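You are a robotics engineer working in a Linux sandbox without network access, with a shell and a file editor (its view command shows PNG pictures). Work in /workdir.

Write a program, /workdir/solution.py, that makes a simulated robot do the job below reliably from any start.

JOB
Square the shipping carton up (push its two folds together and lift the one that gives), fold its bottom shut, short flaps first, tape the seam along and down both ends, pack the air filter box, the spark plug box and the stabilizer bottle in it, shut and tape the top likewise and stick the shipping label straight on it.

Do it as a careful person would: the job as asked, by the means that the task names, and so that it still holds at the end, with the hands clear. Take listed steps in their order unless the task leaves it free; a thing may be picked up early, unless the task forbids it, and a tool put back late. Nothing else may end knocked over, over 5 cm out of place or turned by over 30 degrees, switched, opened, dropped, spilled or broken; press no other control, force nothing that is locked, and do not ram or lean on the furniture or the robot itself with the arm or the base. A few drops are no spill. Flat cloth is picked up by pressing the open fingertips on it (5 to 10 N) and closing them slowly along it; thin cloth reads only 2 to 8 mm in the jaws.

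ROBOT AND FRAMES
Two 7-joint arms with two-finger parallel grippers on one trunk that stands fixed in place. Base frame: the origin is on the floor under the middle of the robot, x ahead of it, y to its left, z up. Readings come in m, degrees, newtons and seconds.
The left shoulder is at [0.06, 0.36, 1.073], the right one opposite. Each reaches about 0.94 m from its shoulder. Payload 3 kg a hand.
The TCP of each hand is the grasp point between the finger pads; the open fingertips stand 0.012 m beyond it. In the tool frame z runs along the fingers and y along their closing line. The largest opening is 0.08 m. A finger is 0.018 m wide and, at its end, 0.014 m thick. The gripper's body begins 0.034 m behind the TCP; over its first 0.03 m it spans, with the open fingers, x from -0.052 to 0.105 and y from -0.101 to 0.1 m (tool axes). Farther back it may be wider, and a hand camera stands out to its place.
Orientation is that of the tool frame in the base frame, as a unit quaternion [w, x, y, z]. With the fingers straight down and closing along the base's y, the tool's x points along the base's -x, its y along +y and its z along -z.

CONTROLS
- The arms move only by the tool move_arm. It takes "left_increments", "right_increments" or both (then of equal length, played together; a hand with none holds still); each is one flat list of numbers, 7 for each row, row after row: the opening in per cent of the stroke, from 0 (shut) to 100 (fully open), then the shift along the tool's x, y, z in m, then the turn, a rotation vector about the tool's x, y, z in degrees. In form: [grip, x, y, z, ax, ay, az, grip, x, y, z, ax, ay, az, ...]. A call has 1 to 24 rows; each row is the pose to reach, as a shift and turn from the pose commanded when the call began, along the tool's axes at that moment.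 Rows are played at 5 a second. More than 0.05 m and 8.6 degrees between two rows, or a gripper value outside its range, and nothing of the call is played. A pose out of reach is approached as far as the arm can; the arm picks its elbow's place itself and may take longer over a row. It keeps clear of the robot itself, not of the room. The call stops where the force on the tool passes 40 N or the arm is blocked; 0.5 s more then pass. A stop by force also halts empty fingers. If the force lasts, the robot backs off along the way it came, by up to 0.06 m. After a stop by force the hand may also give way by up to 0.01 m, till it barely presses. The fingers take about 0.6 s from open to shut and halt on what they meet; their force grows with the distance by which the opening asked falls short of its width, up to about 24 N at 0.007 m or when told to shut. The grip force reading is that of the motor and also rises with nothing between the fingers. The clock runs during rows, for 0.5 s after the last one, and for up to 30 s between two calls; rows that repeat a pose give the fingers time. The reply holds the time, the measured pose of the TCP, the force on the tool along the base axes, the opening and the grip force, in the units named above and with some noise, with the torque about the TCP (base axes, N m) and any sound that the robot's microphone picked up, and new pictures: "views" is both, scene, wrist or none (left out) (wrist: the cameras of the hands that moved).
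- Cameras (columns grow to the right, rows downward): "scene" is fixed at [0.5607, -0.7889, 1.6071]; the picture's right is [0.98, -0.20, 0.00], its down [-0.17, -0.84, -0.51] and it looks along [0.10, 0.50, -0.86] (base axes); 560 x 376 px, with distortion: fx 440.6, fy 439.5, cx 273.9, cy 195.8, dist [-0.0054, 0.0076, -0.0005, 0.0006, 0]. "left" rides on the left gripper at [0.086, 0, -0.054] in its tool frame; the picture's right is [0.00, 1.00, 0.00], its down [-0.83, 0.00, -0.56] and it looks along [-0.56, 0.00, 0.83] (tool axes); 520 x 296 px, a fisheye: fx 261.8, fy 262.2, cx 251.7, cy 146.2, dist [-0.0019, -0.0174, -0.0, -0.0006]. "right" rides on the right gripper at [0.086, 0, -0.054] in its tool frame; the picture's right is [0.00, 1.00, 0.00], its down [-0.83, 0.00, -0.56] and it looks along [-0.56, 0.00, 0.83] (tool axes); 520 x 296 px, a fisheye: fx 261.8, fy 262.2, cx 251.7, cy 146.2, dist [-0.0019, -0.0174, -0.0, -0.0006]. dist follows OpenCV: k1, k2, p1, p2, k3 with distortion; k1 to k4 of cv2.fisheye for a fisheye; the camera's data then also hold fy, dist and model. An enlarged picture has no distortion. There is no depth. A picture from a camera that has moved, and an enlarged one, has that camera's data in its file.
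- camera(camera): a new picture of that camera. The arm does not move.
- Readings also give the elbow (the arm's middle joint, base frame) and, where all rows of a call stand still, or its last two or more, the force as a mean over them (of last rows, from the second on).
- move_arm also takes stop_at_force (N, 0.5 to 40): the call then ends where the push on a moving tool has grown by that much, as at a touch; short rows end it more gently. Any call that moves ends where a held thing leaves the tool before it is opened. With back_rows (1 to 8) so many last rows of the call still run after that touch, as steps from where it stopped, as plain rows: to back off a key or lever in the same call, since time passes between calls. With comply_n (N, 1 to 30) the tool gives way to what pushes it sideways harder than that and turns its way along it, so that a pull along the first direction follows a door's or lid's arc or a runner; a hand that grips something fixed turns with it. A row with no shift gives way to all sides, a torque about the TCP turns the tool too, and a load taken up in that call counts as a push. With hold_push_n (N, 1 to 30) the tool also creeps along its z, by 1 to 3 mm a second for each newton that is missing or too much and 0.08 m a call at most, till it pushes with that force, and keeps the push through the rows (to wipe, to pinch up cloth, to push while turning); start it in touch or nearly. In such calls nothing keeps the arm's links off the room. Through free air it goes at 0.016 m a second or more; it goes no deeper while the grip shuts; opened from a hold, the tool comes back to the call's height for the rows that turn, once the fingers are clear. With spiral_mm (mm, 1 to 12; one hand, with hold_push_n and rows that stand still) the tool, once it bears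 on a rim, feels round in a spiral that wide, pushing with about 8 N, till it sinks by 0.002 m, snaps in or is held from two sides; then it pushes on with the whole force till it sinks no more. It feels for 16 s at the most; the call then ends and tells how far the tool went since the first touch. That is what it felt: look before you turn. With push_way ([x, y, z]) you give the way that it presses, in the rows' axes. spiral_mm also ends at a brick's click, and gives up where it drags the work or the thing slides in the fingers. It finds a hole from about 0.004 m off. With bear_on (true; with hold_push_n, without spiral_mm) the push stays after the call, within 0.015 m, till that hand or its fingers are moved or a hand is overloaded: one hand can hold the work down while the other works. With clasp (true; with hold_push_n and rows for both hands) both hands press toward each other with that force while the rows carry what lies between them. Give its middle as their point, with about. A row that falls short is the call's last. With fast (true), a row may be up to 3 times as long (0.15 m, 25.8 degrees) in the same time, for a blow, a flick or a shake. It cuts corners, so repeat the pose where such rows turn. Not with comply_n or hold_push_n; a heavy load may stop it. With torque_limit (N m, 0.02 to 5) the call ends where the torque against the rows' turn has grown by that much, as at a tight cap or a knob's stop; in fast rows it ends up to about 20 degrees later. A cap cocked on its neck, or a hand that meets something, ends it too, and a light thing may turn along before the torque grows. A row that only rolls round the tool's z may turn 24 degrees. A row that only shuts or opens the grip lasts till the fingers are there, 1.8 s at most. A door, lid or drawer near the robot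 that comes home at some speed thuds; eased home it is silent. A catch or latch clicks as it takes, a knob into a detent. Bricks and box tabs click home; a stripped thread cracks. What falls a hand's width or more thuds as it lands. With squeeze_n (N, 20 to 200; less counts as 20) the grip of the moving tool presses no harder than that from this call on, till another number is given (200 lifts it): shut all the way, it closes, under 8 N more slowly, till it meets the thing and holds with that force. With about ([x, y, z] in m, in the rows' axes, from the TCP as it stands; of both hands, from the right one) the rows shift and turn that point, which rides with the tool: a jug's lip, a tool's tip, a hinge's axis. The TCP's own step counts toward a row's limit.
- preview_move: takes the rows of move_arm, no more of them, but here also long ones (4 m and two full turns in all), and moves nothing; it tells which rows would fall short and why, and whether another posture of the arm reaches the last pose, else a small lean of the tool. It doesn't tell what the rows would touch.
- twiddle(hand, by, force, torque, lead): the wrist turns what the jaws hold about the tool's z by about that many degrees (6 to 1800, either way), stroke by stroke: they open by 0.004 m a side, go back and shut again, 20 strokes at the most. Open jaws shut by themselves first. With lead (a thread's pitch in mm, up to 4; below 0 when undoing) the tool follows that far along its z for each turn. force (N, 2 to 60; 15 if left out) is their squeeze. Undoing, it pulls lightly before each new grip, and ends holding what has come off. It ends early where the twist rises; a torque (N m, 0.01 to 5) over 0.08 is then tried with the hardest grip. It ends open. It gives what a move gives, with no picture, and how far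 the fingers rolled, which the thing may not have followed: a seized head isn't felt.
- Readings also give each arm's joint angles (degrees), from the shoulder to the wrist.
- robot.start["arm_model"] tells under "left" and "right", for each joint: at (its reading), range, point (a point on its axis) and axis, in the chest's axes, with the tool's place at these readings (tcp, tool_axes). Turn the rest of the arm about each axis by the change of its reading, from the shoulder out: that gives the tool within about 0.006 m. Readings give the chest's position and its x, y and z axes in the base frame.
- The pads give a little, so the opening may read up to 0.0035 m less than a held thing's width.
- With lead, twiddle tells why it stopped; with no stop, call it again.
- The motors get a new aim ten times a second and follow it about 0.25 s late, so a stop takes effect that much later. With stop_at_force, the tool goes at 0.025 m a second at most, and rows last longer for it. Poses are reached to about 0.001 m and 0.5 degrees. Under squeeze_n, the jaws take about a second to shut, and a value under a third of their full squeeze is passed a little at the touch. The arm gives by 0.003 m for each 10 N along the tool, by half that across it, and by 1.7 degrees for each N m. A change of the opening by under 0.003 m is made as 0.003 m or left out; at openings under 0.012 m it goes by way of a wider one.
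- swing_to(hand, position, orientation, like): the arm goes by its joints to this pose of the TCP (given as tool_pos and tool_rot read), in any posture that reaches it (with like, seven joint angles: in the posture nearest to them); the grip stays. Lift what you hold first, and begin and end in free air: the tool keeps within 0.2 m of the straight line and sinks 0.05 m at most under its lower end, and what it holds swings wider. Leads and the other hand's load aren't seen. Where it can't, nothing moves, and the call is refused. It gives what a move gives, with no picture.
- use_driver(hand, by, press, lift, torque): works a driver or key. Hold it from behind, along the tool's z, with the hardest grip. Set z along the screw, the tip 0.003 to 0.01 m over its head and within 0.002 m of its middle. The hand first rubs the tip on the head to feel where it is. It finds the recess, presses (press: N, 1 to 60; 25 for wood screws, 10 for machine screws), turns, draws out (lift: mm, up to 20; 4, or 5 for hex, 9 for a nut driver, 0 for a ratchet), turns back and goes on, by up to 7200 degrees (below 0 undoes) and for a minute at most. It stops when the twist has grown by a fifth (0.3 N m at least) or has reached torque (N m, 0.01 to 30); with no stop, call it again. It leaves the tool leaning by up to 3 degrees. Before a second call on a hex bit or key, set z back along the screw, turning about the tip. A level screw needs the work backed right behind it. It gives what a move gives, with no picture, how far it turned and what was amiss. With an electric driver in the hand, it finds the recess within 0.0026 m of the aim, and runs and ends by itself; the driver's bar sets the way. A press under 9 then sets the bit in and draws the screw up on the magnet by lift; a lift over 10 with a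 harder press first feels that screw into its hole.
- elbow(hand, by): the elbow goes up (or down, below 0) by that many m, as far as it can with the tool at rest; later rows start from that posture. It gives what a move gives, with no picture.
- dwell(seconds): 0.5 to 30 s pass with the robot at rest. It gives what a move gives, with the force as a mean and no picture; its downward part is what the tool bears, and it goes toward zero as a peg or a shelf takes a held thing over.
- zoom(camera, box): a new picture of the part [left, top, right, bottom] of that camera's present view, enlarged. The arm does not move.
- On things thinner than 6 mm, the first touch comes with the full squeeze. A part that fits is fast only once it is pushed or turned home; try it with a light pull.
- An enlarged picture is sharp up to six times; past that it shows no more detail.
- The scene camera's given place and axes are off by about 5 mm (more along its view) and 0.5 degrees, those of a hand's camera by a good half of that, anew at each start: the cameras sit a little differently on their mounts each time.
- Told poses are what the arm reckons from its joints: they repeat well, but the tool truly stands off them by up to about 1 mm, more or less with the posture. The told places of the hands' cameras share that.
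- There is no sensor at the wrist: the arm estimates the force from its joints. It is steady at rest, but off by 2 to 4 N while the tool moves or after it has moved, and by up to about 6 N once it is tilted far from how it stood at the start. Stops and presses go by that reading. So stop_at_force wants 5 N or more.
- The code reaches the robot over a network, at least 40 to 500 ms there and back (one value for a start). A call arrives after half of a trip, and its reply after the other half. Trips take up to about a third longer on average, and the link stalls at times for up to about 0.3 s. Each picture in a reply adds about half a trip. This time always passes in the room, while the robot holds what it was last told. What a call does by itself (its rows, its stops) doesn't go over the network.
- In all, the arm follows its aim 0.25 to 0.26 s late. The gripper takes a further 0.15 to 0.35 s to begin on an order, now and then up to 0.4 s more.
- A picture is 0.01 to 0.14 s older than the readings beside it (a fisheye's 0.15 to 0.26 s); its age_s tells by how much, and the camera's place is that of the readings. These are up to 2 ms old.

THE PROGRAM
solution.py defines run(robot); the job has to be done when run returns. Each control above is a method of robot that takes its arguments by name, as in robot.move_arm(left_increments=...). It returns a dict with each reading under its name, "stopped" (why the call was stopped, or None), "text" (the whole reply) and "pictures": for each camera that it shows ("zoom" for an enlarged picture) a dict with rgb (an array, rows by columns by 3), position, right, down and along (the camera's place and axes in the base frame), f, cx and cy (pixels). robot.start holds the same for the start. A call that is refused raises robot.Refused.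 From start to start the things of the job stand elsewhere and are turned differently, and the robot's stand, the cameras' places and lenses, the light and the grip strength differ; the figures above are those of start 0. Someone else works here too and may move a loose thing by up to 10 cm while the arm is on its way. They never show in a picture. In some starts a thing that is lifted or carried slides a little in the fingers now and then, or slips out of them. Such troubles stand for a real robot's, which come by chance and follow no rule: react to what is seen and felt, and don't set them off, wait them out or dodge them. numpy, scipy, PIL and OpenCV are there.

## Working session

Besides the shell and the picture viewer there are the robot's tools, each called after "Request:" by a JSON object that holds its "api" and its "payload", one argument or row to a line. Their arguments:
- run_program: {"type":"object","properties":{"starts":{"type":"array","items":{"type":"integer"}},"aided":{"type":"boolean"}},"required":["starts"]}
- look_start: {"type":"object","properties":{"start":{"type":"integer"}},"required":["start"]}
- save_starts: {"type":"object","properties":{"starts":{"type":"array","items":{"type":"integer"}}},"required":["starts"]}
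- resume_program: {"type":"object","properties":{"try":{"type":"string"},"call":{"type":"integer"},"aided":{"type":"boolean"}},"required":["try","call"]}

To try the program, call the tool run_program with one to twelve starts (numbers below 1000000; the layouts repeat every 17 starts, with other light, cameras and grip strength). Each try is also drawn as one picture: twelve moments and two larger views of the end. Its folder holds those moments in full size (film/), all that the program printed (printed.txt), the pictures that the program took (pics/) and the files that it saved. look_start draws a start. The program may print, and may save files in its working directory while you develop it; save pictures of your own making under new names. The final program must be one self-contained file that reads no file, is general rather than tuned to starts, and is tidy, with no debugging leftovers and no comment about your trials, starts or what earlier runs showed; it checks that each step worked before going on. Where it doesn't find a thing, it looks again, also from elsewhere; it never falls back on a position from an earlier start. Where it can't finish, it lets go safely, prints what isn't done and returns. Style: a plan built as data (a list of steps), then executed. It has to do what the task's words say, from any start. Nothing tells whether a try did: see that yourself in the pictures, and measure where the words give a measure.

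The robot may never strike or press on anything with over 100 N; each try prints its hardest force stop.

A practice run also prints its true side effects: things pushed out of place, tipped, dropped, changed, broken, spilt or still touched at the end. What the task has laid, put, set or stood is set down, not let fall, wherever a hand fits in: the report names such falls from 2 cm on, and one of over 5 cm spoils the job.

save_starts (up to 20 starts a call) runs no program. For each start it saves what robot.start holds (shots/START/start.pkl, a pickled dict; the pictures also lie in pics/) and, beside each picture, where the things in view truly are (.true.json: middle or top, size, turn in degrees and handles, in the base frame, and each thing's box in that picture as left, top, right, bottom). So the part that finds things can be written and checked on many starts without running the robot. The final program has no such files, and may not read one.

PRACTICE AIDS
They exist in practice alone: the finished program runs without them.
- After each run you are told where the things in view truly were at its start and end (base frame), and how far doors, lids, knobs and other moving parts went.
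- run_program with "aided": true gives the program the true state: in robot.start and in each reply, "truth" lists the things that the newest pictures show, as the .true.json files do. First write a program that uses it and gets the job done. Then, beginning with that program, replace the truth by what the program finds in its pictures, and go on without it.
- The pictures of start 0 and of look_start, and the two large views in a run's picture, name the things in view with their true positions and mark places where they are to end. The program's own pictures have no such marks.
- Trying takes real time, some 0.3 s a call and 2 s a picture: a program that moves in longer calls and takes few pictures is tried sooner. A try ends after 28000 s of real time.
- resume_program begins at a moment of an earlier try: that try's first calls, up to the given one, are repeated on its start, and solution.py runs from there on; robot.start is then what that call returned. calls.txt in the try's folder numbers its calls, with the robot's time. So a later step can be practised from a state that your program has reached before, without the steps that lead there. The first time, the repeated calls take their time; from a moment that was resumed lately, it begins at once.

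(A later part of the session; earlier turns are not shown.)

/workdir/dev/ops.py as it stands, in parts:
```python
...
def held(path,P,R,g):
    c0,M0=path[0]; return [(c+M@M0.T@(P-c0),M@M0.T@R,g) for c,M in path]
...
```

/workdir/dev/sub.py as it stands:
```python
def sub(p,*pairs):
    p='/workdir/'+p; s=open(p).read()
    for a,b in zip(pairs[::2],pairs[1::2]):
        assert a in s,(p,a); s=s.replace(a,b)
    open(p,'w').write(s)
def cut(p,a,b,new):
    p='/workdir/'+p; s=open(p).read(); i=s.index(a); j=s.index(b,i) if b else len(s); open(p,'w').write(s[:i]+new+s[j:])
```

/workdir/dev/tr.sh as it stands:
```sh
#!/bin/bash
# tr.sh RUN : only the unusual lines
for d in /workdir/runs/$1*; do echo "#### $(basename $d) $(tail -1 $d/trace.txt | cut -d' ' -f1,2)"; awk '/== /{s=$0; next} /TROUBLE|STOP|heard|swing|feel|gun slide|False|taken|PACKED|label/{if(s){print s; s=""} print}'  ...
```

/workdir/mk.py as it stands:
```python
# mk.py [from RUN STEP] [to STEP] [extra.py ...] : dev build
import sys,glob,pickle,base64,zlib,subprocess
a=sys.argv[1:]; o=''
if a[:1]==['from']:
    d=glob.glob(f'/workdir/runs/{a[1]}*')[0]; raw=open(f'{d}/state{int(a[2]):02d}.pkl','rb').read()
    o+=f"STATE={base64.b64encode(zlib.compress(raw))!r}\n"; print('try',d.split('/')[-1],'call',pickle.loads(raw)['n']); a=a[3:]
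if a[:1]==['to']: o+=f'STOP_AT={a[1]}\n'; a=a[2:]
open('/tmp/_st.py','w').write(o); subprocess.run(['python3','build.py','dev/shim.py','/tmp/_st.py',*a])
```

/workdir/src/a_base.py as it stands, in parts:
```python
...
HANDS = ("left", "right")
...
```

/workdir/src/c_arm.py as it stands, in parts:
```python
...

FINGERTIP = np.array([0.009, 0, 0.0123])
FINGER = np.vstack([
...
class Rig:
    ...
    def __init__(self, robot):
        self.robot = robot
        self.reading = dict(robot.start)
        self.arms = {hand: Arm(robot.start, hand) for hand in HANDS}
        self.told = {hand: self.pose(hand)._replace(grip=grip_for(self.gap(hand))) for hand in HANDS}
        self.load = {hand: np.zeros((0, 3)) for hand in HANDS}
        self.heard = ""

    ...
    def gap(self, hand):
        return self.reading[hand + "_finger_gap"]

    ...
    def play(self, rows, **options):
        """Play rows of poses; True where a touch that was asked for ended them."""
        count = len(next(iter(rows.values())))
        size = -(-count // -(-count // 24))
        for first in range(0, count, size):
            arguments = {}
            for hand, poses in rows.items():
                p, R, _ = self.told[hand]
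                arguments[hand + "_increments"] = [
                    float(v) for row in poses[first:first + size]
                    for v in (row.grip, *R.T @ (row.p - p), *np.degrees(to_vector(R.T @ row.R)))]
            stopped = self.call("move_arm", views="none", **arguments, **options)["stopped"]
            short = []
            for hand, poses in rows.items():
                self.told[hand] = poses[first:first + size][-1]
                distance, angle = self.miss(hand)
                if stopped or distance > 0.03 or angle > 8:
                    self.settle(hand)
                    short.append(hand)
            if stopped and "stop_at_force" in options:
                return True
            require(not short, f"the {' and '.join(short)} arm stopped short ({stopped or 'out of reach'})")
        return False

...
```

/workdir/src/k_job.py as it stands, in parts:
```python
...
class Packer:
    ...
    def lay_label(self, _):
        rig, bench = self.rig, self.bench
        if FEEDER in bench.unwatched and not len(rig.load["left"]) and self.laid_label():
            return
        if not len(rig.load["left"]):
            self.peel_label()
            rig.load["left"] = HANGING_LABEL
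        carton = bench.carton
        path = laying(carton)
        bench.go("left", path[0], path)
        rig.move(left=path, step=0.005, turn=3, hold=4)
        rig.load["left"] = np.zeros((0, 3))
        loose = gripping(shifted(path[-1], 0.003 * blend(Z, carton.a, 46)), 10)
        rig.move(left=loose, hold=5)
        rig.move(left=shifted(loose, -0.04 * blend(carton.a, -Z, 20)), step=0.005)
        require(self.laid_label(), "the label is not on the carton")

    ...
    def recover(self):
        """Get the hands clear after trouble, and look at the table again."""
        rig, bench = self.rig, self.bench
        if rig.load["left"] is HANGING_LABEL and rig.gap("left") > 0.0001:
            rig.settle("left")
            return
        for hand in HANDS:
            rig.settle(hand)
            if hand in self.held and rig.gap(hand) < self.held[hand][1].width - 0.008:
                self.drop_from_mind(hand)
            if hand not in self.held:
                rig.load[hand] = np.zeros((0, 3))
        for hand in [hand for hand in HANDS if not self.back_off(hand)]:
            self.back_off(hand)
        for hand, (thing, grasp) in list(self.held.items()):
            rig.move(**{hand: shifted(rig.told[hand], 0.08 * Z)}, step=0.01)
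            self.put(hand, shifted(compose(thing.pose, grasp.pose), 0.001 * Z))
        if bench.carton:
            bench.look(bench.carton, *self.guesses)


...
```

```bash
cd /workdir && sed -n 36,50p runs/075_start0/log.txt | cut -c1-150; awk '$1>=134 && $1<=162' runs/075_start0/trace.txt | sed -E 's/\| l [^|]*//' | cut -c1-120; echo; cat runs/077_start0/trace.txt | sed -E 's/\| l [^|]*//' | cut -c1-120 | tail -12;  sed -n 1,8p runs/077_start0/log.txt | cut -c1-200
```

```text
[129 374s]    take right tape gun
[131 379s]    confirm True 1.40 moved[0.  0.7 0. ] tape gun c[ 0.7573 -0.6914  0.769 ] yaw14 ERR[1.3 1.6 0. ] tyaw13.0 tilt0
[135 387s]    taken gap 22.0 24.2
[140 401s]    gun slide [0. 0. 0.] turn [ 0.  -1.5  0. ] (array([-1.4,  0.6, -1.2]), 92)
[148 413s]    ** heard: rip
[156 424s]    TROUBLE the tape gun does not meet the carton
[156 424s]    recover
[160 436s]    ** heard: snap
[161 437s]    ** heard: thud
[161 437s]    STOP stopped in row 5 (right hand): the held thing left the tool; the commanded pose is now the measured one [array([ 0., -0.,  1.]), ar
[161 437s]    TROUBLE the right arm stopped short (stopped in row 5 (right hand): the held thing left the tool; the commanded pose is now the measured
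[161 437s]    recover
[169 452s]    confirm False 0.19 moved[0. 0. 0.] tape gun c[ 0.7575 -0.6917  0.769 ] yaw14
[169 452s]    sought  tape gun c[ 0.7888 -0.8576  0.769 ] yaw-26
[169 452s]    look [0.42] 0.55 7 c[ 0.6315 -0.3057  0.8665] a[1.   0.01 0.  ] yaw0.3 u[0. 0. 1.] skew89 fl[85. 83. 53. 53.] ERR[-0.4  1.2  0.5] max1.9
134 384.8 move | r [ 0.7207 -0.7162  0.7714] F[-1  0 -2] g22.0/24
135 386.7 move | r [ 0.7204 -0.7161  0.8316] F[ 1  2 -6] g22.0/24
136 389.9 move | r [ 0.72   -0.7164  0.8314] F[-2  0 -6] g22.0/24
137 394.7 move | r [ 0.7199 -0.7162  0.8316] F[-2  1 -6] g22.0/24
138 399.8 move | r [ 0.8021 -0.3153  1.1389] F[-1  0 -2] g22.0/24
139 400.8 move | r [ 0.8002 -0.313   1.1384] F[ 1  1 -5] g22.0/24
140 400.8 came | r [ 0.8002 -0.313   1.1384] F[ 1  1 -5] g22.0/24
141 403.2 move | r [ 0.8003 -0.3133  1.0661] F[ 0  2 -4] g22.0/23
142 404.8 move | r [ 0.7916 -0.3128  1.0664] F[ 1  2 -2] g22.0/24
143 406.2 move | r [ 0.7883 -0.3132  1.0664] F[ 2  1 -3] g22.0/24
144 407.6 move | r [ 0.7854 -0.3134  1.0662] F[-1  1 -3] g22.0/24
145 409.0 move | r [ 0.7824 -0.3133  1.0666] F[ 3  1 -2] g22.0/24
146 410.4 move | r [ 0.7813 -0.3128  1.0661] F[ 4  0 -4] g22.0/24
147 411.8 move | r [ 0.78   -0.3133  1.0664] F[ 5  1 -4] g22.0/24
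148 413.2 move | r [ 0.7788 -0.3134  1.0661] F[ 5  1 -4] g22.0/24
149 414.6 move | r [ 0.7775 -0.3133  1.0664] F[ 6  1 -3] g22.0/24
150 416.0 move | r [ 0.7756 -0.3128  1.0663] F[ 3  3 -4] g22.2/24
151 417.3 move | r [ 0.7739 -0.313   1.0665] F[ 5  1 -4] g22.5/24
152 418.7 move | r [ 0.773  -0.3133  1.0663] F[ 5  2 -4] g22.5/24
153 420.1 move | r [ 0.7713 -0.3135  1.0662] F[ 6  1 -2] g22.5/24
154 421.5 move | r [ 0.7699 -0.3128  1.066 ] F[ 5 -1 -2] g22.7/24
155 422.9 move | r [ 0.7684 -0.3132  1.066 ] F[ 4  1 -2] g22.7/24
156 424.3 move | r [ 0.767  -0.3135  1.0663] F[ 6  1 -3] g23.0/24
157 426.7 move | r [ 0.7659 -0.3132  1.0656] F[ 2  0 -4] g23.0/24
158 429.1 move | r [ 0.7655 -0.3127  1.0658] F[ 0  1 -3] g22.0/24
159 431.5 move | r [ 0.7653 -0.3137  1.1457] F[ 1  4 -4] g22.0/24
160 435.5 move | r [ 0.7298 -0.6407  1.0864] F[ 0  1 -3] g22.0/24
161 437.2 move | r [ 0.7216 -0.7171  1.0156] F[0 2 0] g0.0/17
162 438.9 move | r [ 0.7216 -0.7168  1.0157] F[0 2 0] g0.0/17

130 435.6 came | r [ 0.73   -0.6418  1.0866] F[ 0  2 -4] g22.0/24
131 435.6 came | r [ 0.73   -0.6418  1.0866] F[ 0  2 -4] g22.0/24
132 437.1 move | r [ 0.7271 -0.6667  1.0585] F[ 0  2 -4] g22.0/24
133 437.1 came | r [ 0.7271 -0.6667  1.0585] F[ 0  2 -4] g22.0/24
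134 438.4 move | r [ 0.7244 -0.6911  1.0302] F[ 1  0 -4] g22.0/24
135 438.4 came | r [ 0.7244 -0.6911  1.0302] F[ 1  0 -4] g22.0/24
136 439.5 move | r [ 0.7217 -0.7161  1.0022] F[1 2 0] g0.0/16
[136 440s]    ** heard: thud
[136 440s]    STOP stopped in row 3 (right hand): the held thing left the tool; the commanded pose is now the measured one [array([1., 1., 1.]), array([1., 2., 0.])]
[136 440s]    TROUBLE the right arm stopped short (stopped in row 3 (right hand): the held thing left the tool; the commanded pose is now the measured one)
```

```bash
cd /workdir && sed -n 8,16p runs/075_start9/log.txt | cut -c1-150; sed -n 42,84p runs/075_start9/log.txt | grep -v "look\|confirm" | cut -c1-150;  awk '($1>=243 && $1<=249)||($1>=18&&$1<=24)' runs/075_start9/trace.txt | sed -E 's/\| l [^|]*//' | cut -c1-120; cat runs/076_start9/printed.txt | tail -12 | cut -c1-200
```

```text
[16 35s]       stabilizer bottle c[0.6756 0.0454 0.7795] yaw-5 ERR[-0.4  0.4  0.5] tyaw-7.0 tilt0
[16 35s]    mounts {'left': array([-0.003 , -0.0028, -0.0008, -0.0025, -0.0045, -0.0003]), 'right': array([-0.0001,  0.0016,  0.0033, -0.0017,  0.0003
[16 35s] == 1 clear a place to work  cpu23
[16 35s]    take right air filter box
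[19 74s]    confirm True 1.06 moved[0.5 0.2 0. ] air filter box c[ 0.6882 -0.0741  0.756 ] yaw94 ERR[0.2 0.9 0. ] tyaw94.0 tilt0
[23 81s]    STOP stopped in row 6 (right hand): the held thing left the tool; the commanded pose is now the measured one [array([-0.,  2., -0.]), arra
[23 81s]    TROUBLE the right arm stopped short (stopped in row 6 (right hand): the held thing left the tool; the commanded pose is now the measured o
[23 81s]    recover
[29 96s]    confirm True 1.17 moved[-0.7 -3.2  0. ] air filter box c[ 0.6875 -0.0773  0.756 ] yaw93 ERR[-0.5 -0.3  0. ] tyaw93.0 tilt0
[135 384s]    take right tape gun
[141 395s]    taken gap 22.0 22.0
[145 402s]    take right tape gun
[151 411s]    taken gap 22.0 21.7
[155 424s]    gun slide [-1.5  0.   0. ] turn [ 0. -4.  0.] (array([-2.2, -0.1,  0.7]), 94)
[162 435s]    ** heard: rip
[170 446s]    TROUBLE the tape gun does not meet the carton
[170 446s]    recover
[174 458s]    ** heard: snap
[177 464s]    STOP stopped in row 5 (right hand): the force on the tool changed by as much as was asked; the commanded pose now lies on the row's line
[184 476s]    sought  tape gun c[ 0.8598 -0.6549  0.769 ] yaw3
[184 476s]    take right tape gun
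[190 492s]    taken gap 22.0 21.8
[195 507s]    gun slide [1.5 0.  0. ] turn [ 0.  -4.5  0. ] (array([-2.7, -0.1,  1.3]), 94)
[201 516s]    feel 10.5 [ 4. -0. -2.]
[207 527s]    ** heard: rip
[208 528s]    feel 7.3 [-0. -1.  8.]
[209 533s]    ** heard: rip, rip, rip
[212 545s]    ** heard: rip, rip, rip
[213 549s]    ** heard: rip
[218 559s]    ** heard: rip
[221 564s]    feel 13.5 [-6.  0. -0.]
[222 565s]    ** heard: rip
[224 570s]    ** heard: snap
[229 583s]    STOP stopped in row 5 (right hand): the force on the tool changed by as much as was asked; the commanded pose now lies on the row's line
[235 594s]    sought  tape gun c[ 0.8606 -0.6525  0.769 ] yaw3
[235 594s]    TROUBLE the tape does not run from wall to wall
[235 594s]    recover
[239 598s]    take right tape gun
[245 611s]    taken gap 22.0 21.8
[248 621s]    STOP stopped in row 4 (right hand): the held thing left the tool; the commanded pose is now the measured one [array([-2.,  4.,  3.]), ar
[248 621s]    TROUBLE the right arm stopped short (stopped in row 4 (right hand): the held thing left the tool; the commanded pose is now the measured
[248 621s]    recover
18 73.5 move | r [ 0.6881 -0.0746  0.8439] F[-2  0  2] g80.0/0
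19 73.5 came | r [ 0.6881 -0.0746  0.8439] F[-2  0  2] g80.0/0
20 75.0 move | r [ 0.6885 -0.0745  0.799 ] F[-1  0  0] g80.0/0
21 76.8 move | r [ 0.6886 -0.0747  0.7735] F[0 1 1] g80.0/0
22 79.0 move | r [ 0.6888 -0.0745  0.7737] F[-2  0  1] g51.6/21
23 80.8 move | r [ 0.6883 -0.0741  0.8339] F[-2  0  1] g42.2/0
24 83.0 move | r [ 0.6882 -0.0741  0.8339] F[-2  1  1] g62.0/0
243 606.4 move | r [ 0.8182 -0.6713  0.7721] F[-2  1  2] g56.0/0
244 608.8 move | r [ 0.8183 -0.6714  0.7723] F[-3  1  1] g22.0/22
245 610.6 move | r [ 0.8175 -0.672   0.832 ] F[-3  0 -4] g22.0/22
246 613.9 move | r [ 0.8178 -0.6717  0.8322] F[-3  1 -4] g22.0/22
247 618.7 move | r [ 0.8175 -0.6717  0.8323] F[-2  0 -4] g22.0/23
248 621.1 move | r [ 0.8174 -0.6132  0.8998] F[-3  1  0] g0.0/18
249 622.9 move | r [ 0.8175 -0.6132  0.8998] F[-3  1  0] g0.0/17
right_tool_pos: [0.8173, -0.613, 0.8995]
right_tool_rot: [0.124, 0.072, 0.985, 0.101]
right_ft_force: [-3.1, 1.1, -0.2]
right_ft_torque: [0.0, -0.26, -0.19]
right_finger_gap: 0.0
right_grasp_force: 17.5
right_joint angles: [-25.2, 52.5, 6.3, 67.1, 13.3, 51.2, -20.9]
right_elbow: [0.336, -0.4799, 1.201]
right joints allow a turn about the tool's z of: [150.0, -210.0]
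chest position: [-0.0002, 0.0001, 1.0731]
chest axes: [[1.0, 0.0, 0.0], [0.0, 1.0, 0.0], [0.0, 0.0, 1.0]]
stopped in row 4 (right hand): the held thing left the tool; the commanded pose is now the measured one
```

```bash
cd /workdir && python3 - <<'E'
exec(open('dev/sub.py').read())
sub('src/c_arm.py',"""                    short.append(hand)
""","""                    short.append(hand)
                if stopped and f"{hand} hand): the held thing left" in stopped:
                    self.load[hand] = NOTHING
""","self.load = {hand: np.zeros((0, 3)) for hand in HANDS}","self.load = dict.fromkeys(HANDS, NOTHING)",
"FINGERTIP = np.array","NOTHING = np.zeros((0, 3))\nFINGERTIP = np.array")
s=open('src/k_job.py').read().replace('np.zeros((0, 3))','NOTHING').replace('not len(rig.load["left"])','rig.load["left"] is NOTHING')
s=s.replace("if hand in self.held and rig.gap(hand) < self.held[hand][1].width - 0.008:","if hand in self.held and (rig.load[hand] is NOTHING or rig.gap(hand) < self.held[hand][1].width - 0.008):")
open('src/k_job.py','w').write(s)
E
grep -n NOTHING src/*.py | cut -c1-160; python3 mk.py
```

```text
src/c_arm.py:101:NOTHING = np.zeros((0, 3))
src/c_arm.py:191:        self.load = dict.fromkeys(HANDS, NOTHING)
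src/c_arm.py:252:                    self.load[hand] = NOTHING
src/k_job.py:218:        self.rig.load[hand] = NOTHING
src/k_job.py:444:        if FEEDER in bench.unwatched and rig.load["left"] is NOTHING and self.laid_label():
src/k_job.py:446:        if rig.load["left"] is NOTHING:
src/k_job.py:453:        rig.load["left"] = NOTHING
src/k_job.py:501:            if hand in self.held and (rig.load[hand] is NOTHING or rig.gap(hand) < self.held[hand][1].width - 0.008):
src/k_job.py:504:                rig.load[hand] = NOTHING
2284 lines
```

Request:
{"api": "run_program", "payload": {
  "starts": [1,2,3,5,6,7,8,11],
  "aided": true
}}

```text
start 1: the program ran to its end; ended at 1085 s after 430 calls; force stops 0; side effects: none; picture: runs/082_start1/film.png
truly, at the start (base frame, m): shipping carton middle [0.689, -0.224, 0.742], turned -74.0 degrees; air filter box middle [0.647, 0.08, 0.756], turned 89.0 degrees; shipping carton inside top [0.647, -0.236, 0.818], turned -74.0 degrees; spark plug box middle [0.762, 0.009, 0.753], turned 80.0 degrees; stabilizer bottle middle [0.728, 0.122, 0.779], turned 100.0 degrees; shipping label middle [0.866, 0.068, 0.815], turned -92.0 degrees; shipping carton left bottom flap middle [0.598, -0.213, 0.748], turned to 0.0 degrees (shut 90.0, open 0.0); shipping carton front bottom flap middle [0.604, -0.248, 0.742], turned to 0.0 degrees (shut 90.0, open 0.0); shipping carton back bottom flap middle [0.644, -0.392, 0.751], turned to 0.0 degrees (shut 90.0, open 0.0); shipping carton left wall middle [0.68, -0.19, 0.748], turned to 2.0 degrees (shut 90.0, open 0.0); shipping carton right bottom flap middle [0.657, -0.425, 0.744], turned to -0.0 degrees (shut 90.0, open 0.0); shipping carton back wall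 middle [0.73, -0.368, 0.751], turned to 178.0 degrees (shut 90.0, open 0.0); shipping carton right wall middle [0.739, -0.403, 0.744], turned to 2.0 degrees (shut 90.0, open 0.0); shipping carton left top flap middle [0.762, -0.167, 0.748], turned to 0.0 degrees (shut 90.0, open 0.0); label feeder middle [0.892, 0.067, 0.777], turned -92.0 degrees; shipping carton front top flap middle [0.775, -0.2, 0.742], turned to 0.0 degrees (shut 90.0, open 0.0)
truly, at the end (base frame, m): shipping carton middle [0.667, -0.148, 0.792], turned 1.0 degrees; shipping label middle [0.668, -0.188, 0.845], turned -89.0 degrees; pawl block middle [0.69, 0.515, 0.748], turned -90.0 degrees
truly, parts that move: shipping carton left bottom flap turns from 90 (shut) to 0 (open) degrees: 0 at the start, 0 to 141 on the way, 89.7 at the end; shipping carton front bottom flap turns from 90 (shut) to 0 (open) degrees: 0 at the start, -1.4 to 90.3 on the way, 90 at the end; shipping carton back bottom flap turns from 90 (shut) to 0 (open) degrees: 0 at the start, -0.7 to 90.3 on the way, 90 at the end; shipping carton left wall turns from 90 (shut) to 0 (open) degrees: 2 at the start, 2 to 134.6 on the way, 89.4 at the end; shipping carton right bottom flap turns from 90 (shut) to 0 (open) degrees: -0 at the start, -0 to 140.7 on the way, 89.7 at the end; shipping carton back wall turns from 90 (shut) to 0 (open) degrees: 178 at the start, 45.4 to 178 on the way, 90.6 at the end; shipping carton right wall turns from 90 (shut) to 0 (open) degrees: 2 at the start, 2 to 134.6 on the way, 89.4 at the end; shipping carton left top flap turns from 90 (shut) to 0 (open) degrees: 0 at the start, -83.3 to 139.8 on the way, 90 at the end
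Done.

start 2: the program ran to its end; ended at 1254 s after 446 calls; force stops 0; side effects: none; picture: runs/082_start2/film.png
truly, at the start (base frame, m): shipping carton middle [0.741, -0.221, 0.742], turned -87.0 degrees; air filter box middle [0.671, 0.218, 0.756], turned -23.0 degrees; shipping carton inside top [0.696, -0.223, 0.818], turned -87.0 degrees; spark plug box middle [0.742, -0.015, 0.753], turned -103.0 degrees; stabilizer bottle middle [0.62, -0.055, 0.779], turned -74.0 degrees; shipping label middle [0.84, 0.063, 0.815], turned -73.0 degrees; shipping carton left bottom flap middle [0.654, -0.19, 0.748], turned to 0.0 degrees (shut 90.0, open 0.0); shipping carton front bottom flap middle [0.652, -0.225, 0.742], turned to 0.0 degrees (shut 90.0, open 0.0); shipping carton back bottom flap middle [0.659, -0.375, 0.751], turned to 0.0 degrees (shut 90.0, open 0.0); shipping carton right bottom flap middle [0.664, -0.41, 0.744], turned to -0.0 degrees (shut 90.0, open 0.0); shipping carton left wall middle [0.739, -0.186, 0.748], turned to 2.0 degrees (shut 90.0, open 0.0); shipping carton back wall middle [0.747, -0.371, 0.751], turned to 178.0 degrees (shut 90.0, open 0.0); label feeder middle [0.865, 0.07, 0.777], turned -73.0 degrees
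truly, at the end (base frame, m): shipping carton middle [0.673, -0.141, 0.792], turned -2.0 degrees; shipping label middle [0.673, -0.183, 0.845], turned -91.0 degrees
truly, parts that move: shipping carton left bottom flap turns from 90 (shut) to 0 (open) degrees: 0 at the start, 0 to 140 on the way, 89.7 at the end; shipping carton front bottom flap turns from 90 (shut) to 0 (open) degrees: 0 at the start, -1.2 to 90.3 on the way, 90 at the end; shipping carton back bottom flap turns from 90 (shut) to 0 (open) degrees: 0 at the start, 0 to 90.3 on the way, 90 at the end; shipping carton right bottom flap turns from 90 (shut) to 0 (open) degrees: -0 at the start, -0 to 141.1 on the way, 89.7 at the end; shipping carton left wall turns from 90 (shut) to 0 (open) degrees: 2 at the start, 2 to 135 on the way, 89.8 at the end; shipping carton back wall turns from 90 (shut) to 0 (open) degrees: 178 at the start, 45 to 178 on the way, 90.2 at the end; shipping carton back top flap turns from 90 (shut) to 0 (open) degrees: 0 at the start, -87.7 to 90.3 on the way, 90.2 at the end; shipping carton left top flap turns from 90 (shut) to 0 (open) degrees: 0 at the start, -84.1 to 141.2 on the way, 90 at the end
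Done.

start 3: the program ran to its end; ended at 1125 s after 433 calls; force stops 0; side effects: none; picture: runs/082_start3/film.png
truly, at the start (base frame, m): shipping carton middle [0.76, -0.18, 0.742], turned -90.0 degrees; air filter box middle [0.668, 0.095, 0.756], turned -101.0 degrees; shipping carton inside top [0.715, -0.18, 0.818], turned -90.0 degrees; spark plug box middle [0.765, 0.059, 0.753], turned 130.0 degrees; stabilizer bottle middle [0.778, 0.201, 0.779], turned 17.0 degrees; shipping label middle [0.9, 0.075, 0.815], turned -90.0 degrees; shipping carton back bottom flap middle [0.671, -0.33, 0.751], turned to 0.0 degrees (shut 90.0, open 0.0); shipping carton front bottom flap middle [0.671, -0.18, 0.742], turned to 0.0 degrees (shut 90.0, open 0.0); shipping carton left bottom flap middle [0.675, -0.145, 0.748], turned to 0.0 degrees (shut 90.0, open 0.0); shipping carton back wall middle [0.76, -0.33, 0.751], turned to 178.0 degrees (shut 90.0, open 0.0); shipping carton left wall middle [0.76, -0.145, 0.748], turned to 2.0 degrees (shut 90.0, open 0.0); shipping carton back top flap middle [0.849, -0.33, 0.751], turned to 0.0 degrees (shut 90.0, open 0.0); shipping carton front top flap middle [0.849, -0.18, 0.742], turned to 0.0 degrees (shut 90.0, open 0.0); shipping carton left top flap middle [0.845, -0.145, 0.748], turned to 0.0 degrees (shut 90.0, open 0.0)
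truly, at the end (base frame, m): shipping carton middle [0.709, -0.094, 0.792], turned -6.0 degrees; shipping label middle [0.708, -0.134, 0.845], turned -95.0 degrees
truly, parts that move: shipping carton back bottom flap turns from 90 (shut) to 0 (open) degrees: 0 at the start, 0 to 90.3 on the way, 90 at the end; shipping carton front bottom flap turns from 90 (shut) to 0 (open) degrees: 0 at the start, -0.3 to 90.3 on the way, 90 at the end; shipping carton left bottom flap turns from 90 (shut) to 0 (open) degrees: 0 at the start, 0 to 141.3 on the way, 89.7 at the end; shipping carton back wall turns from 90 (shut) to 0 (open) degrees: 178 at the start, 45 to 178 on the way, 90.5 at the end; shipping carton left wall turns from 90 (shut) to 0 (open) degrees: 2 at the start, 2 to 135 on the way, 89.5 at the end; shipping carton back top flap turns from 90 (shut) to 0 (open) degrees: 0 at the start, -86.6 to 90.3 on the way, 90.2 at the end; shipping carton front top flap turns from 90 (shut) to 0 (open) degrees: 0 at the start, -86 to 90.3 on the way, 90.3 at the end; shipping carton left top flap turns from 90 (shut) to 0 (open) degrees: 0 at the start, -82.4 to 141.3 on the way, 90 at the end
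Done.

start 5: the program ran to its end; ended at 782 s after 281 calls; force stops 0; side effects: none; picture: runs/082_start5/film.png
truly, at the start (base frame, m): shipping carton middle [0.759, -0.254, 0.742], turned -94.0 degrees; air filter box middle [0.601, 0.07, 0.756], turned 82.0 degrees; shipping carton inside top [0.715, -0.25, 0.818], turned -94.0 degrees; spark plug box middle [0.604, -0.158, 0.753], turned -117.0 degrees; stabilizer bottle middle [0.753, 0.154, 0.779], turned 19.0 degrees; shipping label middle [0.748, 0.011, 0.815], turned -66.0 degrees; shipping carton back bottom flap middle [0.659, -0.396, 0.751], turned to 0.0 degrees (shut 90.0, open 0.0); shipping carton front bottom flap middle [0.671, -0.247, 0.742], turned to 0.0 degrees (shut 90.0, open 0.0); shipping carton left bottom flap middle [0.677, -0.212, 0.748], turned to 0.0 degrees (shut 90.0, open 0.0); shipping carton right bottom flap middle [0.66, -0.432, 0.744], turned to -0.0 degrees (shut 90.0, open 0.0); shipping carton back wall middle [0.748, -0.403, 0.751], turned to 178.0 degrees (shut 90.0, open 0.0); shipping carton left wall middle [0.762, -0.219, 0.748], turned to 2.0 degrees (shut 90.0, open 0.0); shipping carton right wall middle [0.745, -0.438, 0.744], turned to 2.0 degrees (shut 90.0, open 0.0); label feeder middle [0.772, 0.021, 0.777], turned -66.0 degrees; shipping carton back top flap middle [0.836, -0.41, 0.751], turned to 0.0 degrees (shut 90.0, open 0.0); shipping carton front top flap middle [0.848, -0.26, 0.742], turned to 0.0 degrees (shut 90.0, open 0.0)
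truly, at the end (base frame, m): shipping carton middle [0.658, -0.144, 0.792], turned 0.0 degrees; air filter box middle [0.601, 0.07, 0.756], turned 82.0 degrees; spark plug box middle [0.586, 0.226, 0.753], turned -112.0 degrees; stabilizer bottle middle [0.753, 0.154, 0.779], turned 19.0 degrees; shipping label middle [0.748, 0.011, 0.815], turned -66.0 degrees; shipping carton front top flap middle [0.658, -0.116, 0.869], turned to -48.0 degrees (shut 90.0, open 0.0); shipping carton back top flap middle [0.661, -0.326, 0.869], turned to -47.9 degrees (shut 90.0, open 0.0); shipping carton left top flap middle [0.52, -0.222, 0.866], turned to -45.9 degrees (shut 90.0, open 0.0); shipping carton back wall middle [0.661, -0.298, 0.792], turned to 90.8 degrees (shut 90.0, open 0.0); shipping carton left wall middle [0.548, -0.222, 0.792], turned to 89.2 degrees (shut 90.0, open 0.0); label feeder middle [0.772, 0.021, 0.777], turned -66.0 degrees; shipping carton right top flap middle [0.799, -0.22, 0.866], turned to -45.3 degrees (shut 90.0, open 0.0); shipping carton left bottom flap middle [0.586, -0.221, 0.746], turned to 89.9 degrees (shut 90.0, open 0.0); shipping carton front bottom flap middle [0.658, -0.182, 0.742], turned to 90.1 degrees (shut 90.0, open 0.0); shipping carton back bottom flap middle [0.661, -0.26, 0.742], turned to 90.2 degrees (shut 90.0, open 0.0); shipping carton right wall middle [0.771, -0.221, 0.792], turned to 89.2 degrees (shut 90.0, open 0.0)
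truly, parts that move: shipping carton back bottom flap turns from 90 (shut) to 0 (open) degrees: 0 at the start, -1.5 to 90.3 on the way, 90.2 at the end; shipping carton front bottom flap turns from 90 (shut) to 0 (open) degrees: 0 at the start, -2.1 to 90.3 on the way, 90.1 at the end; shipping carton left bottom flap turns from 90 (shut) to 0 (open) degrees: 0 at the start, 0 to 142 on the way, 89.9 at the end; shipping carton right bottom flap turns from 90 (shut) to 0 (open) degrees: -0 at the start, -0 to 141.4 on the way, 89.9 at the end; shipping carton back wall turns from 90 (shut) to 0 (open) degrees: 178 at the start, 45.1 to 178 on the way, 90.8 at the end; shipping carton left wall turns from 90 (shut) to 0 (open) degrees: 2 at the start, 2 to 134.9 on the way, 89.2 at the end; shipping carton right wall turns from 90 (shut) to 0 (open) degrees: 2 at the start, 2 to 134.9 on the way, 89.2 at the end; shipping carton back top flap turns from 90 (shut) to 0 (open) degrees: 0 at the start, -88 to 1.3 on the way, -47.9 at the end
Trouble with 'pack the air filter box': the hand met something at the air filter box
Trouble with 'pack the air filter box': the air filter box is not where it was
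Trouble with 'pack the air filter box': the air filter box is not where it was
Trouble with 'pack the air filter box': the air filter box is not where it was
Trouble with 'pack the air filter box': the air filter box is not where it was
Not done: pack the air filter box; pack the spark plug box; pack the stabilizer bottle; raise the long top flaps; turn the carton to fold the short top flaps; fold the short top flaps in; turn the carton to fold the long top flaps; fold the long top flaps over them; tape the top seam; lay the label on the top; press the label down; take the hands away

start 6: the program ran to its end; ended at 1328 s after 457 calls; force stops 0; side effects: none; picture: runs/082_start6/film.png
truly, at the start (base frame, m): shipping carton middle [0.748, -0.185, 0.742], turned -98.0 degrees; air filter box middle [0.638, 0.186, 0.756], turned 140.0 degrees; shipping carton inside top [0.704, -0.179, 0.818], turned -98.0 degrees; spark plug box middle [0.739, 0.068, 0.753], turned -42.0 degrees; stabilizer bottle middle [0.746, 0.226, 0.779], turned 20.0 degrees; shipping label middle [0.85, 0.075, 0.815], turned -90.0 degrees; shipping carton back bottom flap middle [0.639, -0.322, 0.751], turned to 0.0 degrees (shut 90.0, open 0.0); shipping carton front bottom flap middle [0.66, -0.173, 0.742], turned to 0.0 degrees (shut 90.0, open 0.0); shipping carton left bottom flap middle [0.669, -0.139, 0.748], turned to 0.0 degrees (shut 90.0, open 0.0); shipping carton right bottom flap middle [0.638, -0.357, 0.744], turned to -0.0 degrees (shut 90.0, open 0.0); shipping carton back wall middle [0.727, -0.334, 0.751], turned to 178.0 degrees (shut 90.0, open 0.0); shipping carton left wall middle [0.753, -0.151, 0.748], turned to 2.0 degrees (shut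 90.0, open 0.0); pawl block middle [0.69, 0.565, 0.748], turned -90.0 degrees; shipping carton back top flap middle [0.815, -0.346, 0.751], turned to 0.0 degrees (shut 90.0, open 0.0); shipping carton left top flap middle [0.837, -0.163, 0.748], turned to 0.0 degrees (shut 90.0, open 0.0); shipping carton front top flap middle [0.836, -0.198, 0.742], turned to 0.0 degrees (shut 90.0, open 0.0)
truly, at the end (base frame, m): shipping carton middle [0.672, -0.144, 0.792], turned 0.0 degrees; shipping label middle [0.676, -0.184, 0.845], turned -90.0 degrees
truly, parts that move: shipping carton back bottom flap turns from 90 (shut) to 0 (open) degrees: 0 at the start, -0.9 to 90.3 on the way, 90 at the end; shipping carton front bottom flap turns from 90 (shut) to 0 (open) degrees: 0 at the start, -1.3 to 90.3 on the way, 90 at the end; shipping carton left bottom flap turns from 90 (shut) to 0 (open) degrees: 0 at the start, 0 to 142.4 on the way, 89.7 at the end; shipping carton right bottom flap turns from 90 (shut) to 0 (open) degrees: -0 at the start, -0 to 144 on the way, 89.7 at the end; shipping carton back wall turns from 90 (shut) to 0 (open) degrees: 178 at the start, 45.1 to 178 on the way, 91.3 at the end; shipping carton left wall turns from 90 (shut) to 0 (open) degrees: 2 at the start, 2 to 134.9 on the way, 88.7 at the end; shipping carton back top flap turns from 90 (shut) to 0 (open) degrees: 0 at the start, -88 to 90.3 on the way, 90.2 at the end; shipping carton left top flap turns from 90 (shut) to 0 (open) degrees: 0 at the start, -84.1 to 140.9 on the way, 90 at the end
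Trouble with 'pack the spark plug box': the spark plug box is not where it was
Trouble with 'pack the spark plug box': the left arm stopped short (stopped in row 5 (left hand): the held thing left the tool; the commanded pose is now the measured one)
Done.

start 7: the program ran to its end; ended at 1325 s after 528 calls; force stops 0; side effects: none; picture: runs/082_start7/film.png
truly, at the start (base frame, m): shipping carton middle [0.756, -0.314, 0.742], turned -94.0 degrees; air filter box middle [0.677, -0.052, 0.756], turned -168.0 degrees; shipping carton inside top [0.711, -0.311, 0.818], turned -94.0 degrees; spark plug box middle [0.717, -0.132, 0.753], turned -174.0 degrees; stabilizer bottle middle [0.655, 0.086, 0.779], turned 89.0 degrees; shipping label middle [0.876, -0.012, 0.815], turned -94.0 degrees; shipping carton left bottom flap middle [0.674, -0.273, 0.748], turned to 0.0 degrees (shut 90.0, open 0.0); shipping carton front bottom flap middle [0.667, -0.307, 0.742], turned to 0.0 degrees (shut 90.0, open 0.0); shipping carton back bottom flap middle [0.656, -0.457, 0.751], turned to 0.0 degrees (shut 90.0, open 0.0); label feeder middle [0.902, -0.014, 0.777], turned -94.0 degrees; shipping carton right bottom flap middle [0.657, -0.492, 0.744], turned to -0.0 degrees (shut 90.0, open 0.0); shipping carton left wall middle [0.758, -0.279, 0.748], turned to 2.0 degrees (shut 90.0, open 0.0)
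truly, at the end (base frame, m): shipping carton middle [0.651, -0.139, 0.792], turned 3.0 degrees; shipping label middle [0.656, -0.179, 0.845], turned -86.0 degrees; pawl block middle [0.69, 0.465, 0.748], turned -90.0 degrees; red tape gun middle [0.713, -0.646, 0.769], turned 11.0 degrees
truly, parts that move: shipping carton left bottom flap turns from 90 (shut) to 0 (open) degrees: 0 at the start, 0 to 142.7 on the way, 89.7 at the end; shipping carton front bottom flap turns from 90 (shut) to 0 (open) degrees: 0 at the start, -2 to 90.3 on the way, 90 at the end; shipping carton back bottom flap turns from 90 (shut) to 0 (open) degrees: 0 at the start, -1.5 to 90.4 on the way, 90 at the end; shipping carton right bottom flap turns from 90 (shut) to 0 (open) degrees: -0 at the start, -0 to 142.1 on the way, 89.7 at the end; shipping carton left wall turns from 90 (shut) to 0 (open) degrees: 2 at the start, 2 to 135 on the way, 89 at the end; shipping carton back wall turns from 90 (shut) to 0 (open) degrees: 178 at the start, 45 to 178 on the way, 91 at the end; shipping carton right wall turns from 90 (shut) to 0 (open) degrees: 2 at the start, 2 to 135 on the way, 89 at the end; shipping carton left top flap turns from 90 (shut) to 0 (open) degrees: 0 at the start, -83.8 to 141 on the way, 90 at the end
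Trouble with 'lay the flat carton straight': could not lay the flat carton straight
Trouble with 'tape the bottom seam': the tape does not run from wall to wall
Done.

start 8: the program ran to its end; ended at 89 s after 38 calls; force stops 0; side effects: none; picture: runs/082_start8/film.png
truly, at the start (base frame, m): shipping carton middle [0.682, -0.176, 0.742], turned -83.0 degrees; air filter box middle [0.781, 0.136, 0.756], turned 147.0 degrees; shipping carton inside top [0.638, -0.182, 0.818], turned -83.0 degrees; spark plug box middle [0.687, 0.017, 0.753], turned -120.0 degrees; stabilizer bottle middle [0.896, 0.199, 0.779], turned -169.0 degrees; shipping label middle [0.902, 0.042, 0.815], turned -87.0 degrees; shipping carton back bottom flap middle [0.612, -0.336, 0.751], turned to 0.0 degrees (shut 90.0, open 0.0); shipping carton right bottom flap middle [0.62, -0.37, 0.744], turned to -0.0 degrees (shut 90.0, open 0.0); shipping carton back wall middle [0.7, -0.325, 0.751], turned to 178.0 degrees (shut 90.0, open 0.0); shipping carton right wall middle [0.704, -0.36, 0.744], turned to 2.0 degrees (shut 90.0, open 0.0); shipping carton front bottom flap middle [0.594, -0.187, 0.742], turned to 0.0 degrees (shut 90.0, open 0.0); shipping carton left bottom flap middle [0.594, -0.152, 0.748], turned to 0.0 degrees (shut 90.0, open 0.0); shipping carton back top flap middle [0.788, -0.314, 0.751], turned to 0.0 degrees (shut 90.0, open 0.0); shipping carton right top flap middle [0.789, -0.35, 0.744], turned to -0.0 degrees (shut 90.0, open 0.0); shipping carton left wall middle [0.678, -0.141, 0.748], turned to 2.0 degrees (shut 90.0, open 0.0)
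truly, at the end (base frame, m): shipping carton middle [0.682, -0.176, 0.742], turned -83.0 degrees; air filter box middle [0.781, 0.136, 0.756], turned 147.0 degrees; shipping carton inside top [0.638, -0.182, 0.818], turned -83.0 degrees; spark plug box middle [0.687, 0.017, 0.753], turned -120.0 degrees; stabilizer bottle middle [0.896, 0.199, 0.779], turned -169.0 degrees; shipping label middle [0.902, 0.042, 0.815], turned -87.0 degrees; shipping carton right bottom flap middle [0.62, -0.37, 0.744], turned to -0.0 degrees (shut 90.0, open 0.0); shipping carton left bottom flap middle [0.594, -0.152, 0.748], turned to 0.0 degrees (shut 90.0, open 0.0); shipping carton back bottom flap middle [0.612, -0.336, 0.751], turned to 0.0 degrees (shut 90.0, open 0.0); shipping carton left wall middle [0.678, -0.141, 0.748], turned to 2.0 degrees (shut 90.0, open 0.0); shipping carton front bottom flap middle [0.594, -0.187, 0.742], turned to 0.0 degrees (shut 90.0, open 0.0); shipping carton right wall middle [0.704, -0.36, 0.744], turned to 2.0 degrees (shut 90.0, open 0.0); shipping carton back wall middle [0.7, -0.325, 0.751], turned to 178.0 degrees (shut 90.0, open 0.0); shipping carton left top flap middle [0.762, -0.131, 0.748], turned to 0.0 degrees (shut 90.0, open 0.0); red tape gun middle [0.783, -0.565, 0.769], turned 33.0 degrees; shipping carton front top flap middle [0.77, -0.166, 0.742], turned to 0.0 degrees (shut 90.0, open 0.0)
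truly, parts that move: shipping carton back bottom flap turns from 90 (shut) to 0 (open) degrees: 0 at the start, 0 to 0 on the way, 0 at the end; shipping carton right bottom flap turns from 90 (shut) to 0 (open) degrees: -0 at the start, -0 to -0 on the way, -0 at the end; shipping carton back wall turns from 90 (shut) to 0 (open) degrees: 178 at the start, 178 to 178 on the way, 178 at the end; shipping carton right wall turns from 90 (shut) to 0 (open) degrees: 2 at the start, 2 to 2 on the way, 2 at the end; shipping carton front bottom flap turns from 90 (shut) to 0 (open) degrees: 0 at the start, 0 to 0 on the way, 0 at the end; shipping carton left bottom flap turns from 90 (shut) to 0 (open) degrees: 0 at the start, 0 to 0 on the way, 0 at the end; shipping carton back top flap turns from 90 (shut) to 0 (open) degrees: 0 at the start, 0 to 0 on the way, 0 at the end; shipping carton right top flap turns from 90 (shut) to 0 (open) degrees: -0 at the start, -0 to -0 on the way, -0 at the end
Trouble with 'clear a place to work': the stabilizer bottle cannot be moved
Trouble with 'clear a place to work': the stabilizer bottle cannot be moved
Trouble with 'clear a place to work': the stabilizer bottle cannot be moved
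Trouble with 'clear a place to work': the stabilizer bottle cannot be moved
Trouble with 'clear a place to work': the stabilizer bottle cannot be moved
Not done: clear a place to work; lay the flat carton straight; square the carton up; stand it bottom up; fold the short bottom flaps in; turn the carton to fold the long bottom flaps; fold the long bottom flaps over them; tape the bottom seam; tip it on one end; stand it on its bottom; spread the short top flaps; turn the carton for packing; spread the long top flaps; pack the air filter box; pack the spark plug box; pack the stabilizer bottle; raise the long top flaps; turn the carton to fold the short top flaps; fold the short top flaps in; turn the carton to fold the long top flaps; fold the long top flaps over them; tape the top seam; lay the label on the top; press the label down; take the hands away

start 11: the program ran to its end; ended at 1013 s after 452 calls; force stops 0; side effects: none; picture: runs/082_start11/film.png
truly, at the start (base frame, m): shipping carton middle [0.765, -0.272, 0.742], turned -90.0 degrees; air filter box middle [0.619, -0.006, 0.756], turned -98.0 degrees; shipping carton inside top [0.72, -0.272, 0.818], turned -90.0 degrees; spark plug box middle [0.728, 0.009, 0.753], turned 105.0 degrees; stabilizer bottle middle [0.73, 0.1, 0.779], turned -145.0 degrees; shipping label middle [0.852, 0.109, 0.815], turned -62.0 degrees; shipping carton left bottom flap middle [0.679, -0.237, 0.748], turned to 0.0 degrees (shut 90.0, open 0.0); shipping carton front bottom flap middle [0.676, -0.272, 0.742], turned to 0.0 degrees (shut 90.0, open 0.0); shipping carton back bottom flap middle [0.676, -0.422, 0.751], turned to 0.0 degrees (shut 90.0, open 0.0); label feeder middle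 [0.875, 0.121, 0.777], turned -62.0 degrees; shipping carton left wall middle [0.764, -0.237, 0.748], turned to 2.0 degrees (shut 90.0, open 0.0); shipping carton back wall middle [0.765, -0.422, 0.751], turned to 178.0 degrees (shut 90.0, open 0.0)
truly, at the end (base frame, m): shipping carton middle [0.698, -0.094, 0.792], turned 1.0 degrees; air filter box middle [0.659, -0.181, 0.763], turned 90.0 degrees; shipping carton inside top [0.699, -0.171, 0.748], turned 1.0 degrees; spark plug box middle [0.751, -0.179, 0.76], turned -89.0 degrees; stabilizer bottle middle [0.794, 0.064, 0.761], turned -118.0 degrees; shipping label middle [0.852, 0.109, 0.815], turned -62.0 degrees; shipping carton front top flap middle [0.697, -0.066, 0.869], turned to -46.8 degrees (shut 90.0, open 0.0); shipping carton back top flap middle [0.702, -0.276, 0.869], turned to -47.1 degrees (shut 90.0, open 0.0); shipping carton left top flap middle [0.561, -0.173, 0.866], turned to -44.9 degrees (shut 90.0, open 0.0); shipping carton back wall middle [0.701, -0.248, 0.792], turned to 90.6 degrees (shut 90.0, open 0.0); shipping carton left wall middle [0.588, -0.173, 0.792], turned to 89.4 degrees (shut 90.0, open 0.0); shipping carton right top flap middle [0.838, -0.169, 0.866], turned to -45.0 degrees (shut 90.0, open 0.0); shipping carton front bottom flap middle [0.698, -0.132, 0.742], turned to 90.1 degrees (shut 90.0, open 0.0); shipping carton left bottom flap middle [0.626, -0.172, 0.746], turned to 89.9 degrees (shut 90.0, open 0.0); shipping carton back bottom flap middle [0.701, -0.21, 0.742], turned to 90.2 degrees (shut 90.0, open 0.0); shipping carton right wall middle [0.811, -0.17, 0.792], turned to 89.4 degrees (shut 90.0, open 0.0)
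truly, parts that move: shipping carton left bottom flap turns from 90 (shut) to 0 (open) degrees: 0 at the start, 0 to 142.3 on the way, 89.9 at the end; shipping carton front bottom flap turns from 90 (shut) to 0 (open) degrees: 0 at the start, -1.7 to 90.3 on the way, 90.1 at the end; shipping carton back bottom flap turns from 90 (shut) to 0 (open) degrees: 0 at the start, -1.5 to 90.3 on the way, 90.2 at the end; shipping carton left wall turns from 90 (shut) to 0 (open) degrees: 2 at the start, 2 to 135 on the way, 89.4 at the end; shipping carton back wall turns from 90 (shut) to 0 (open) degrees: 178 at the start, 45 to 178 on the way, 90.6 at the end; shipping carton left top flap turns from 90 (shut) to 0 (open) degrees: 0 at the start, -83.8 to 0 on the way, -44.9 at the end; shipping carton front top flap turns from 90 (shut) to 0 (open) degrees: 0 at the start, -87 to 2 on the way, -46.8 at the end; shipping carton back top flap turns from 90 (shut) to 0 (open) degrees: 0 at the start, -87.4 to 1.4 on the way, -47.1 at the end
Trouble with 'lay the flat carton straight': could not lay the flat carton straight
Trouble with 'tape the bottom seam': the tape does not run from wall to wall
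Trouble with 'tape the bottom seam': the right arm stopped short (stopped in row 2 (right hand): the held thing left the tool; the commanded pose is now the measured one)
Trouble with 'pack the air filter box': the right arm stopped short (stopped in row 4 (right hand): the held thing left the tool; the commanded pose is now the measured one)
Trouble with 'pack the stabilizer bottle': the right arm stopped short (stopped in row 5 (right hand): the held thing left the tool; the commanded pose is now the measured one)
Trouble with 'pack the stabilizer bottle': the stabilizer bottle cannot be moved
Trouble with 'pack the stabilizer bottle': the stabilizer bottle cannot be moved
Trouble with 'pack the stabilizer bottle': the stabilizer bottle cannot be moved
Trouble with 'pack the stabilizer bottle': the stabilizer bottle cannot be moved
Not done: pack the stabilizer bottle; raise the long top flaps; turn the carton to fold the short top flaps; fold the short top flaps in; turn the carton to fold the long top flaps; fold the long top flaps over them; tape the top seam; lay the label on the top; press the label down; take the hands away
```

```bash
cd /workdir; cp -r src bak/src_0700; for s in 5 7 11; do dev/tr.sh 082_start$s 130 | grep -v "swing\|taken gap\|gun slide\|PACKED"; done
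```

```text
#### 082_start5 281 780.9
[0 0s] == 0 look the table over
[16 39s] == 1 clear a place to work
[25 91s] STOP  5 (left hand):  changed by as much as was asked [array([0., 0., 1.]), array([ 1., -1., 2.])]
[110 348s] == 8 tape the bottom seam
[139 411s] feel 15.0 5.7 gap 22.1
[146 425s] feel 12.0 8.1 gap 22.1
[156 458s] feel 7.5 5.6 gap 22.1
[159 466s] ** heard: snap
[232 652s] == 14 pack the air filter box
[236 663s] STOP  6 (left hand):  changed by as much as was asked [array([0., 1., 2.]), array([ 1., -2., 1.])]
[236 663s] TROUBLE the hand met something at the air filter box
[245 684s] confirm False 0.61 moved[0. 0. 0.] air filter box c[0.566 0.0448 0.756 ] yaw-9 ERR[-35. -25.2 0. ] tyaw82.0 tilt0
[245 684s] TROUBLE the air filter box is not where it was
[255 712s] confirm False 0.64 moved[0. 0. 0.] air filter box c[0.5656 0.0445 0.756 ] yaw-8 ERR[-35.4 -25.5 0. ] tyaw82.0 tilt0
[255 712s] TROUBLE the air filter box is not where it was
[265 739s] confirm False 0.62 moved[0. 0. 0.] air filter box c[0.5659 0.044 0.756 ] yaw-7 ERR[-35.1 -26. 0. ] tyaw82.0 tilt0
[265 739s] TROUBLE the air filter box is not where it was
[274 765s] confirm False 0.63 moved[0. 0. 0.] air filter box c[0.5658 0.044 0.756 ] yaw-7 ERR[-35.2 -26. 0. ] tyaw82.0 tilt0
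[274 765s] TROUBLE the air filter box is not where it was
#### 082_start7 528 1325.2
[0 0s] == 0 look the table over
[16 35s] == 1 clear a place to work
[59 159s] == 2 lay the flat carton straight
[68 182s] TROUBLE could not lay the flat carton straight
[156 422s] == 8 tape the bottom seam
[179 470s] feel 16.5 7.1 gap 22.1
[186 482s] feel 12.0 8.7 gap 22.1
[197 514s] feel 10.5 5.2 gap 21.8
[200 521s] ** heard: snap
[215 555s] TROUBLE the tape does not run from wall to wall
[237 599s] feel 12.0 2.6 gap 22.1
[244 611s] feel 10.5 9.3 gap 22.1
[256 645s] feel 12.0 6.6 gap 21.8
[259 652s] ** heard: snap
[287 725s] == 10 stand it on its bottom
[333 830s] == 14 pack the air filter box
[346 864s] == 15 pack the spark plug box
[371 918s] == 16 pack the stabilizer bottle
[395 975s] == 18 turn the carton to fold the short top flaps
[409 1009s] == 19 fold the short top flaps in
[423 1056s] == 20 turn the carton to fold the long top flaps
[449 1123s] == 22 tape the top seam
[466 1159s] feel 12.0 3.3 gap 22.1
[474 1173s] feel 13.5 8.8 gap 22.1
[484 1204s] feel 7.5 7.1 gap 21.8
[487 1211s] ** heard: snap
[499 1236s] == 23 lay the label on the top
[501 1240s] sought label feeder c[ 0.8738 -0.0116 0.815 ] yaw-4 ERR[-2.2 0.4 0. ] tyaw-94.0 tilt0
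#### 082_start11 452 1013.0
[0 0s] == 0 look the table over
[16 34s] == 1 clear a place to work
[40 107s] == 2 lay the flat carton straight
[49 129s] TROUBLE could not lay the flat carton straight
[135 355s] == 8 tape the bottom seam
[165 411s] feel 15.0 6.1 gap 21.8
[173 424s] feel 13.5 9.9 gap 21.8
[182 454s] feel 6.0 5.3 gap 21.8
[186 462s] ** heard: snap
[210 506s] TROUBLE the tape does not run from wall to wall
[242 564s] feel 15.0 3.5 gap 21.8
[250 577s] feel 12.0 8.6 gap 21.8
[260 608s] feel 7.5 5.7 gap 21.8
[264 616s] ** heard: snap
[270 630s] STOP  2 (right hand): the held thing left the tool [array([ 3., -0., -1.]), array([ 2., 1., -0.])]
[270 630s] TROUBLE the right arm stopped short ( 2 (right hand): the held thing left the tool 
[353 812s] == 14 pack the air filter box
[362 830s] STOP  5 (left hand):  changed by as much as was asked [array([ 3., -1., 0.]), array([ 0., -1., 2.])]
[374 856s] ** heard: thud
[374 856s] STOP  4 (right hand): the held thing left the tool [array([ 2., -1., -1.]), array([0., 1., 0.])]
[374 856s] TROUBLE the right arm stopped short ( 4 (right hand): the held thing left the tool 
[396 908s] == 15 pack the spark plug box
[423 966s] == 16 pack the stabilizer bottle
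[430 980s] ** heard: thud
[430 980s] STOP  5 (right hand): the held thing left the tool [array([ 2., 0., -0.]), array([ 1., -0., -0.])]
[430 980s] TROUBLE the right arm stopped short ( 5 (right hand): the held thing left the tool 
[436 993s] TROUBLE the stabilizer bottle cannot be moved
[440 998s] TROUBLE the stabilizer bottle cannot be moved
[444 1003s] TROUBLE the stabilizer bottle cannot be moved
[448 1008s] TROUBLE the stabilizer bottle cannot be moved
```

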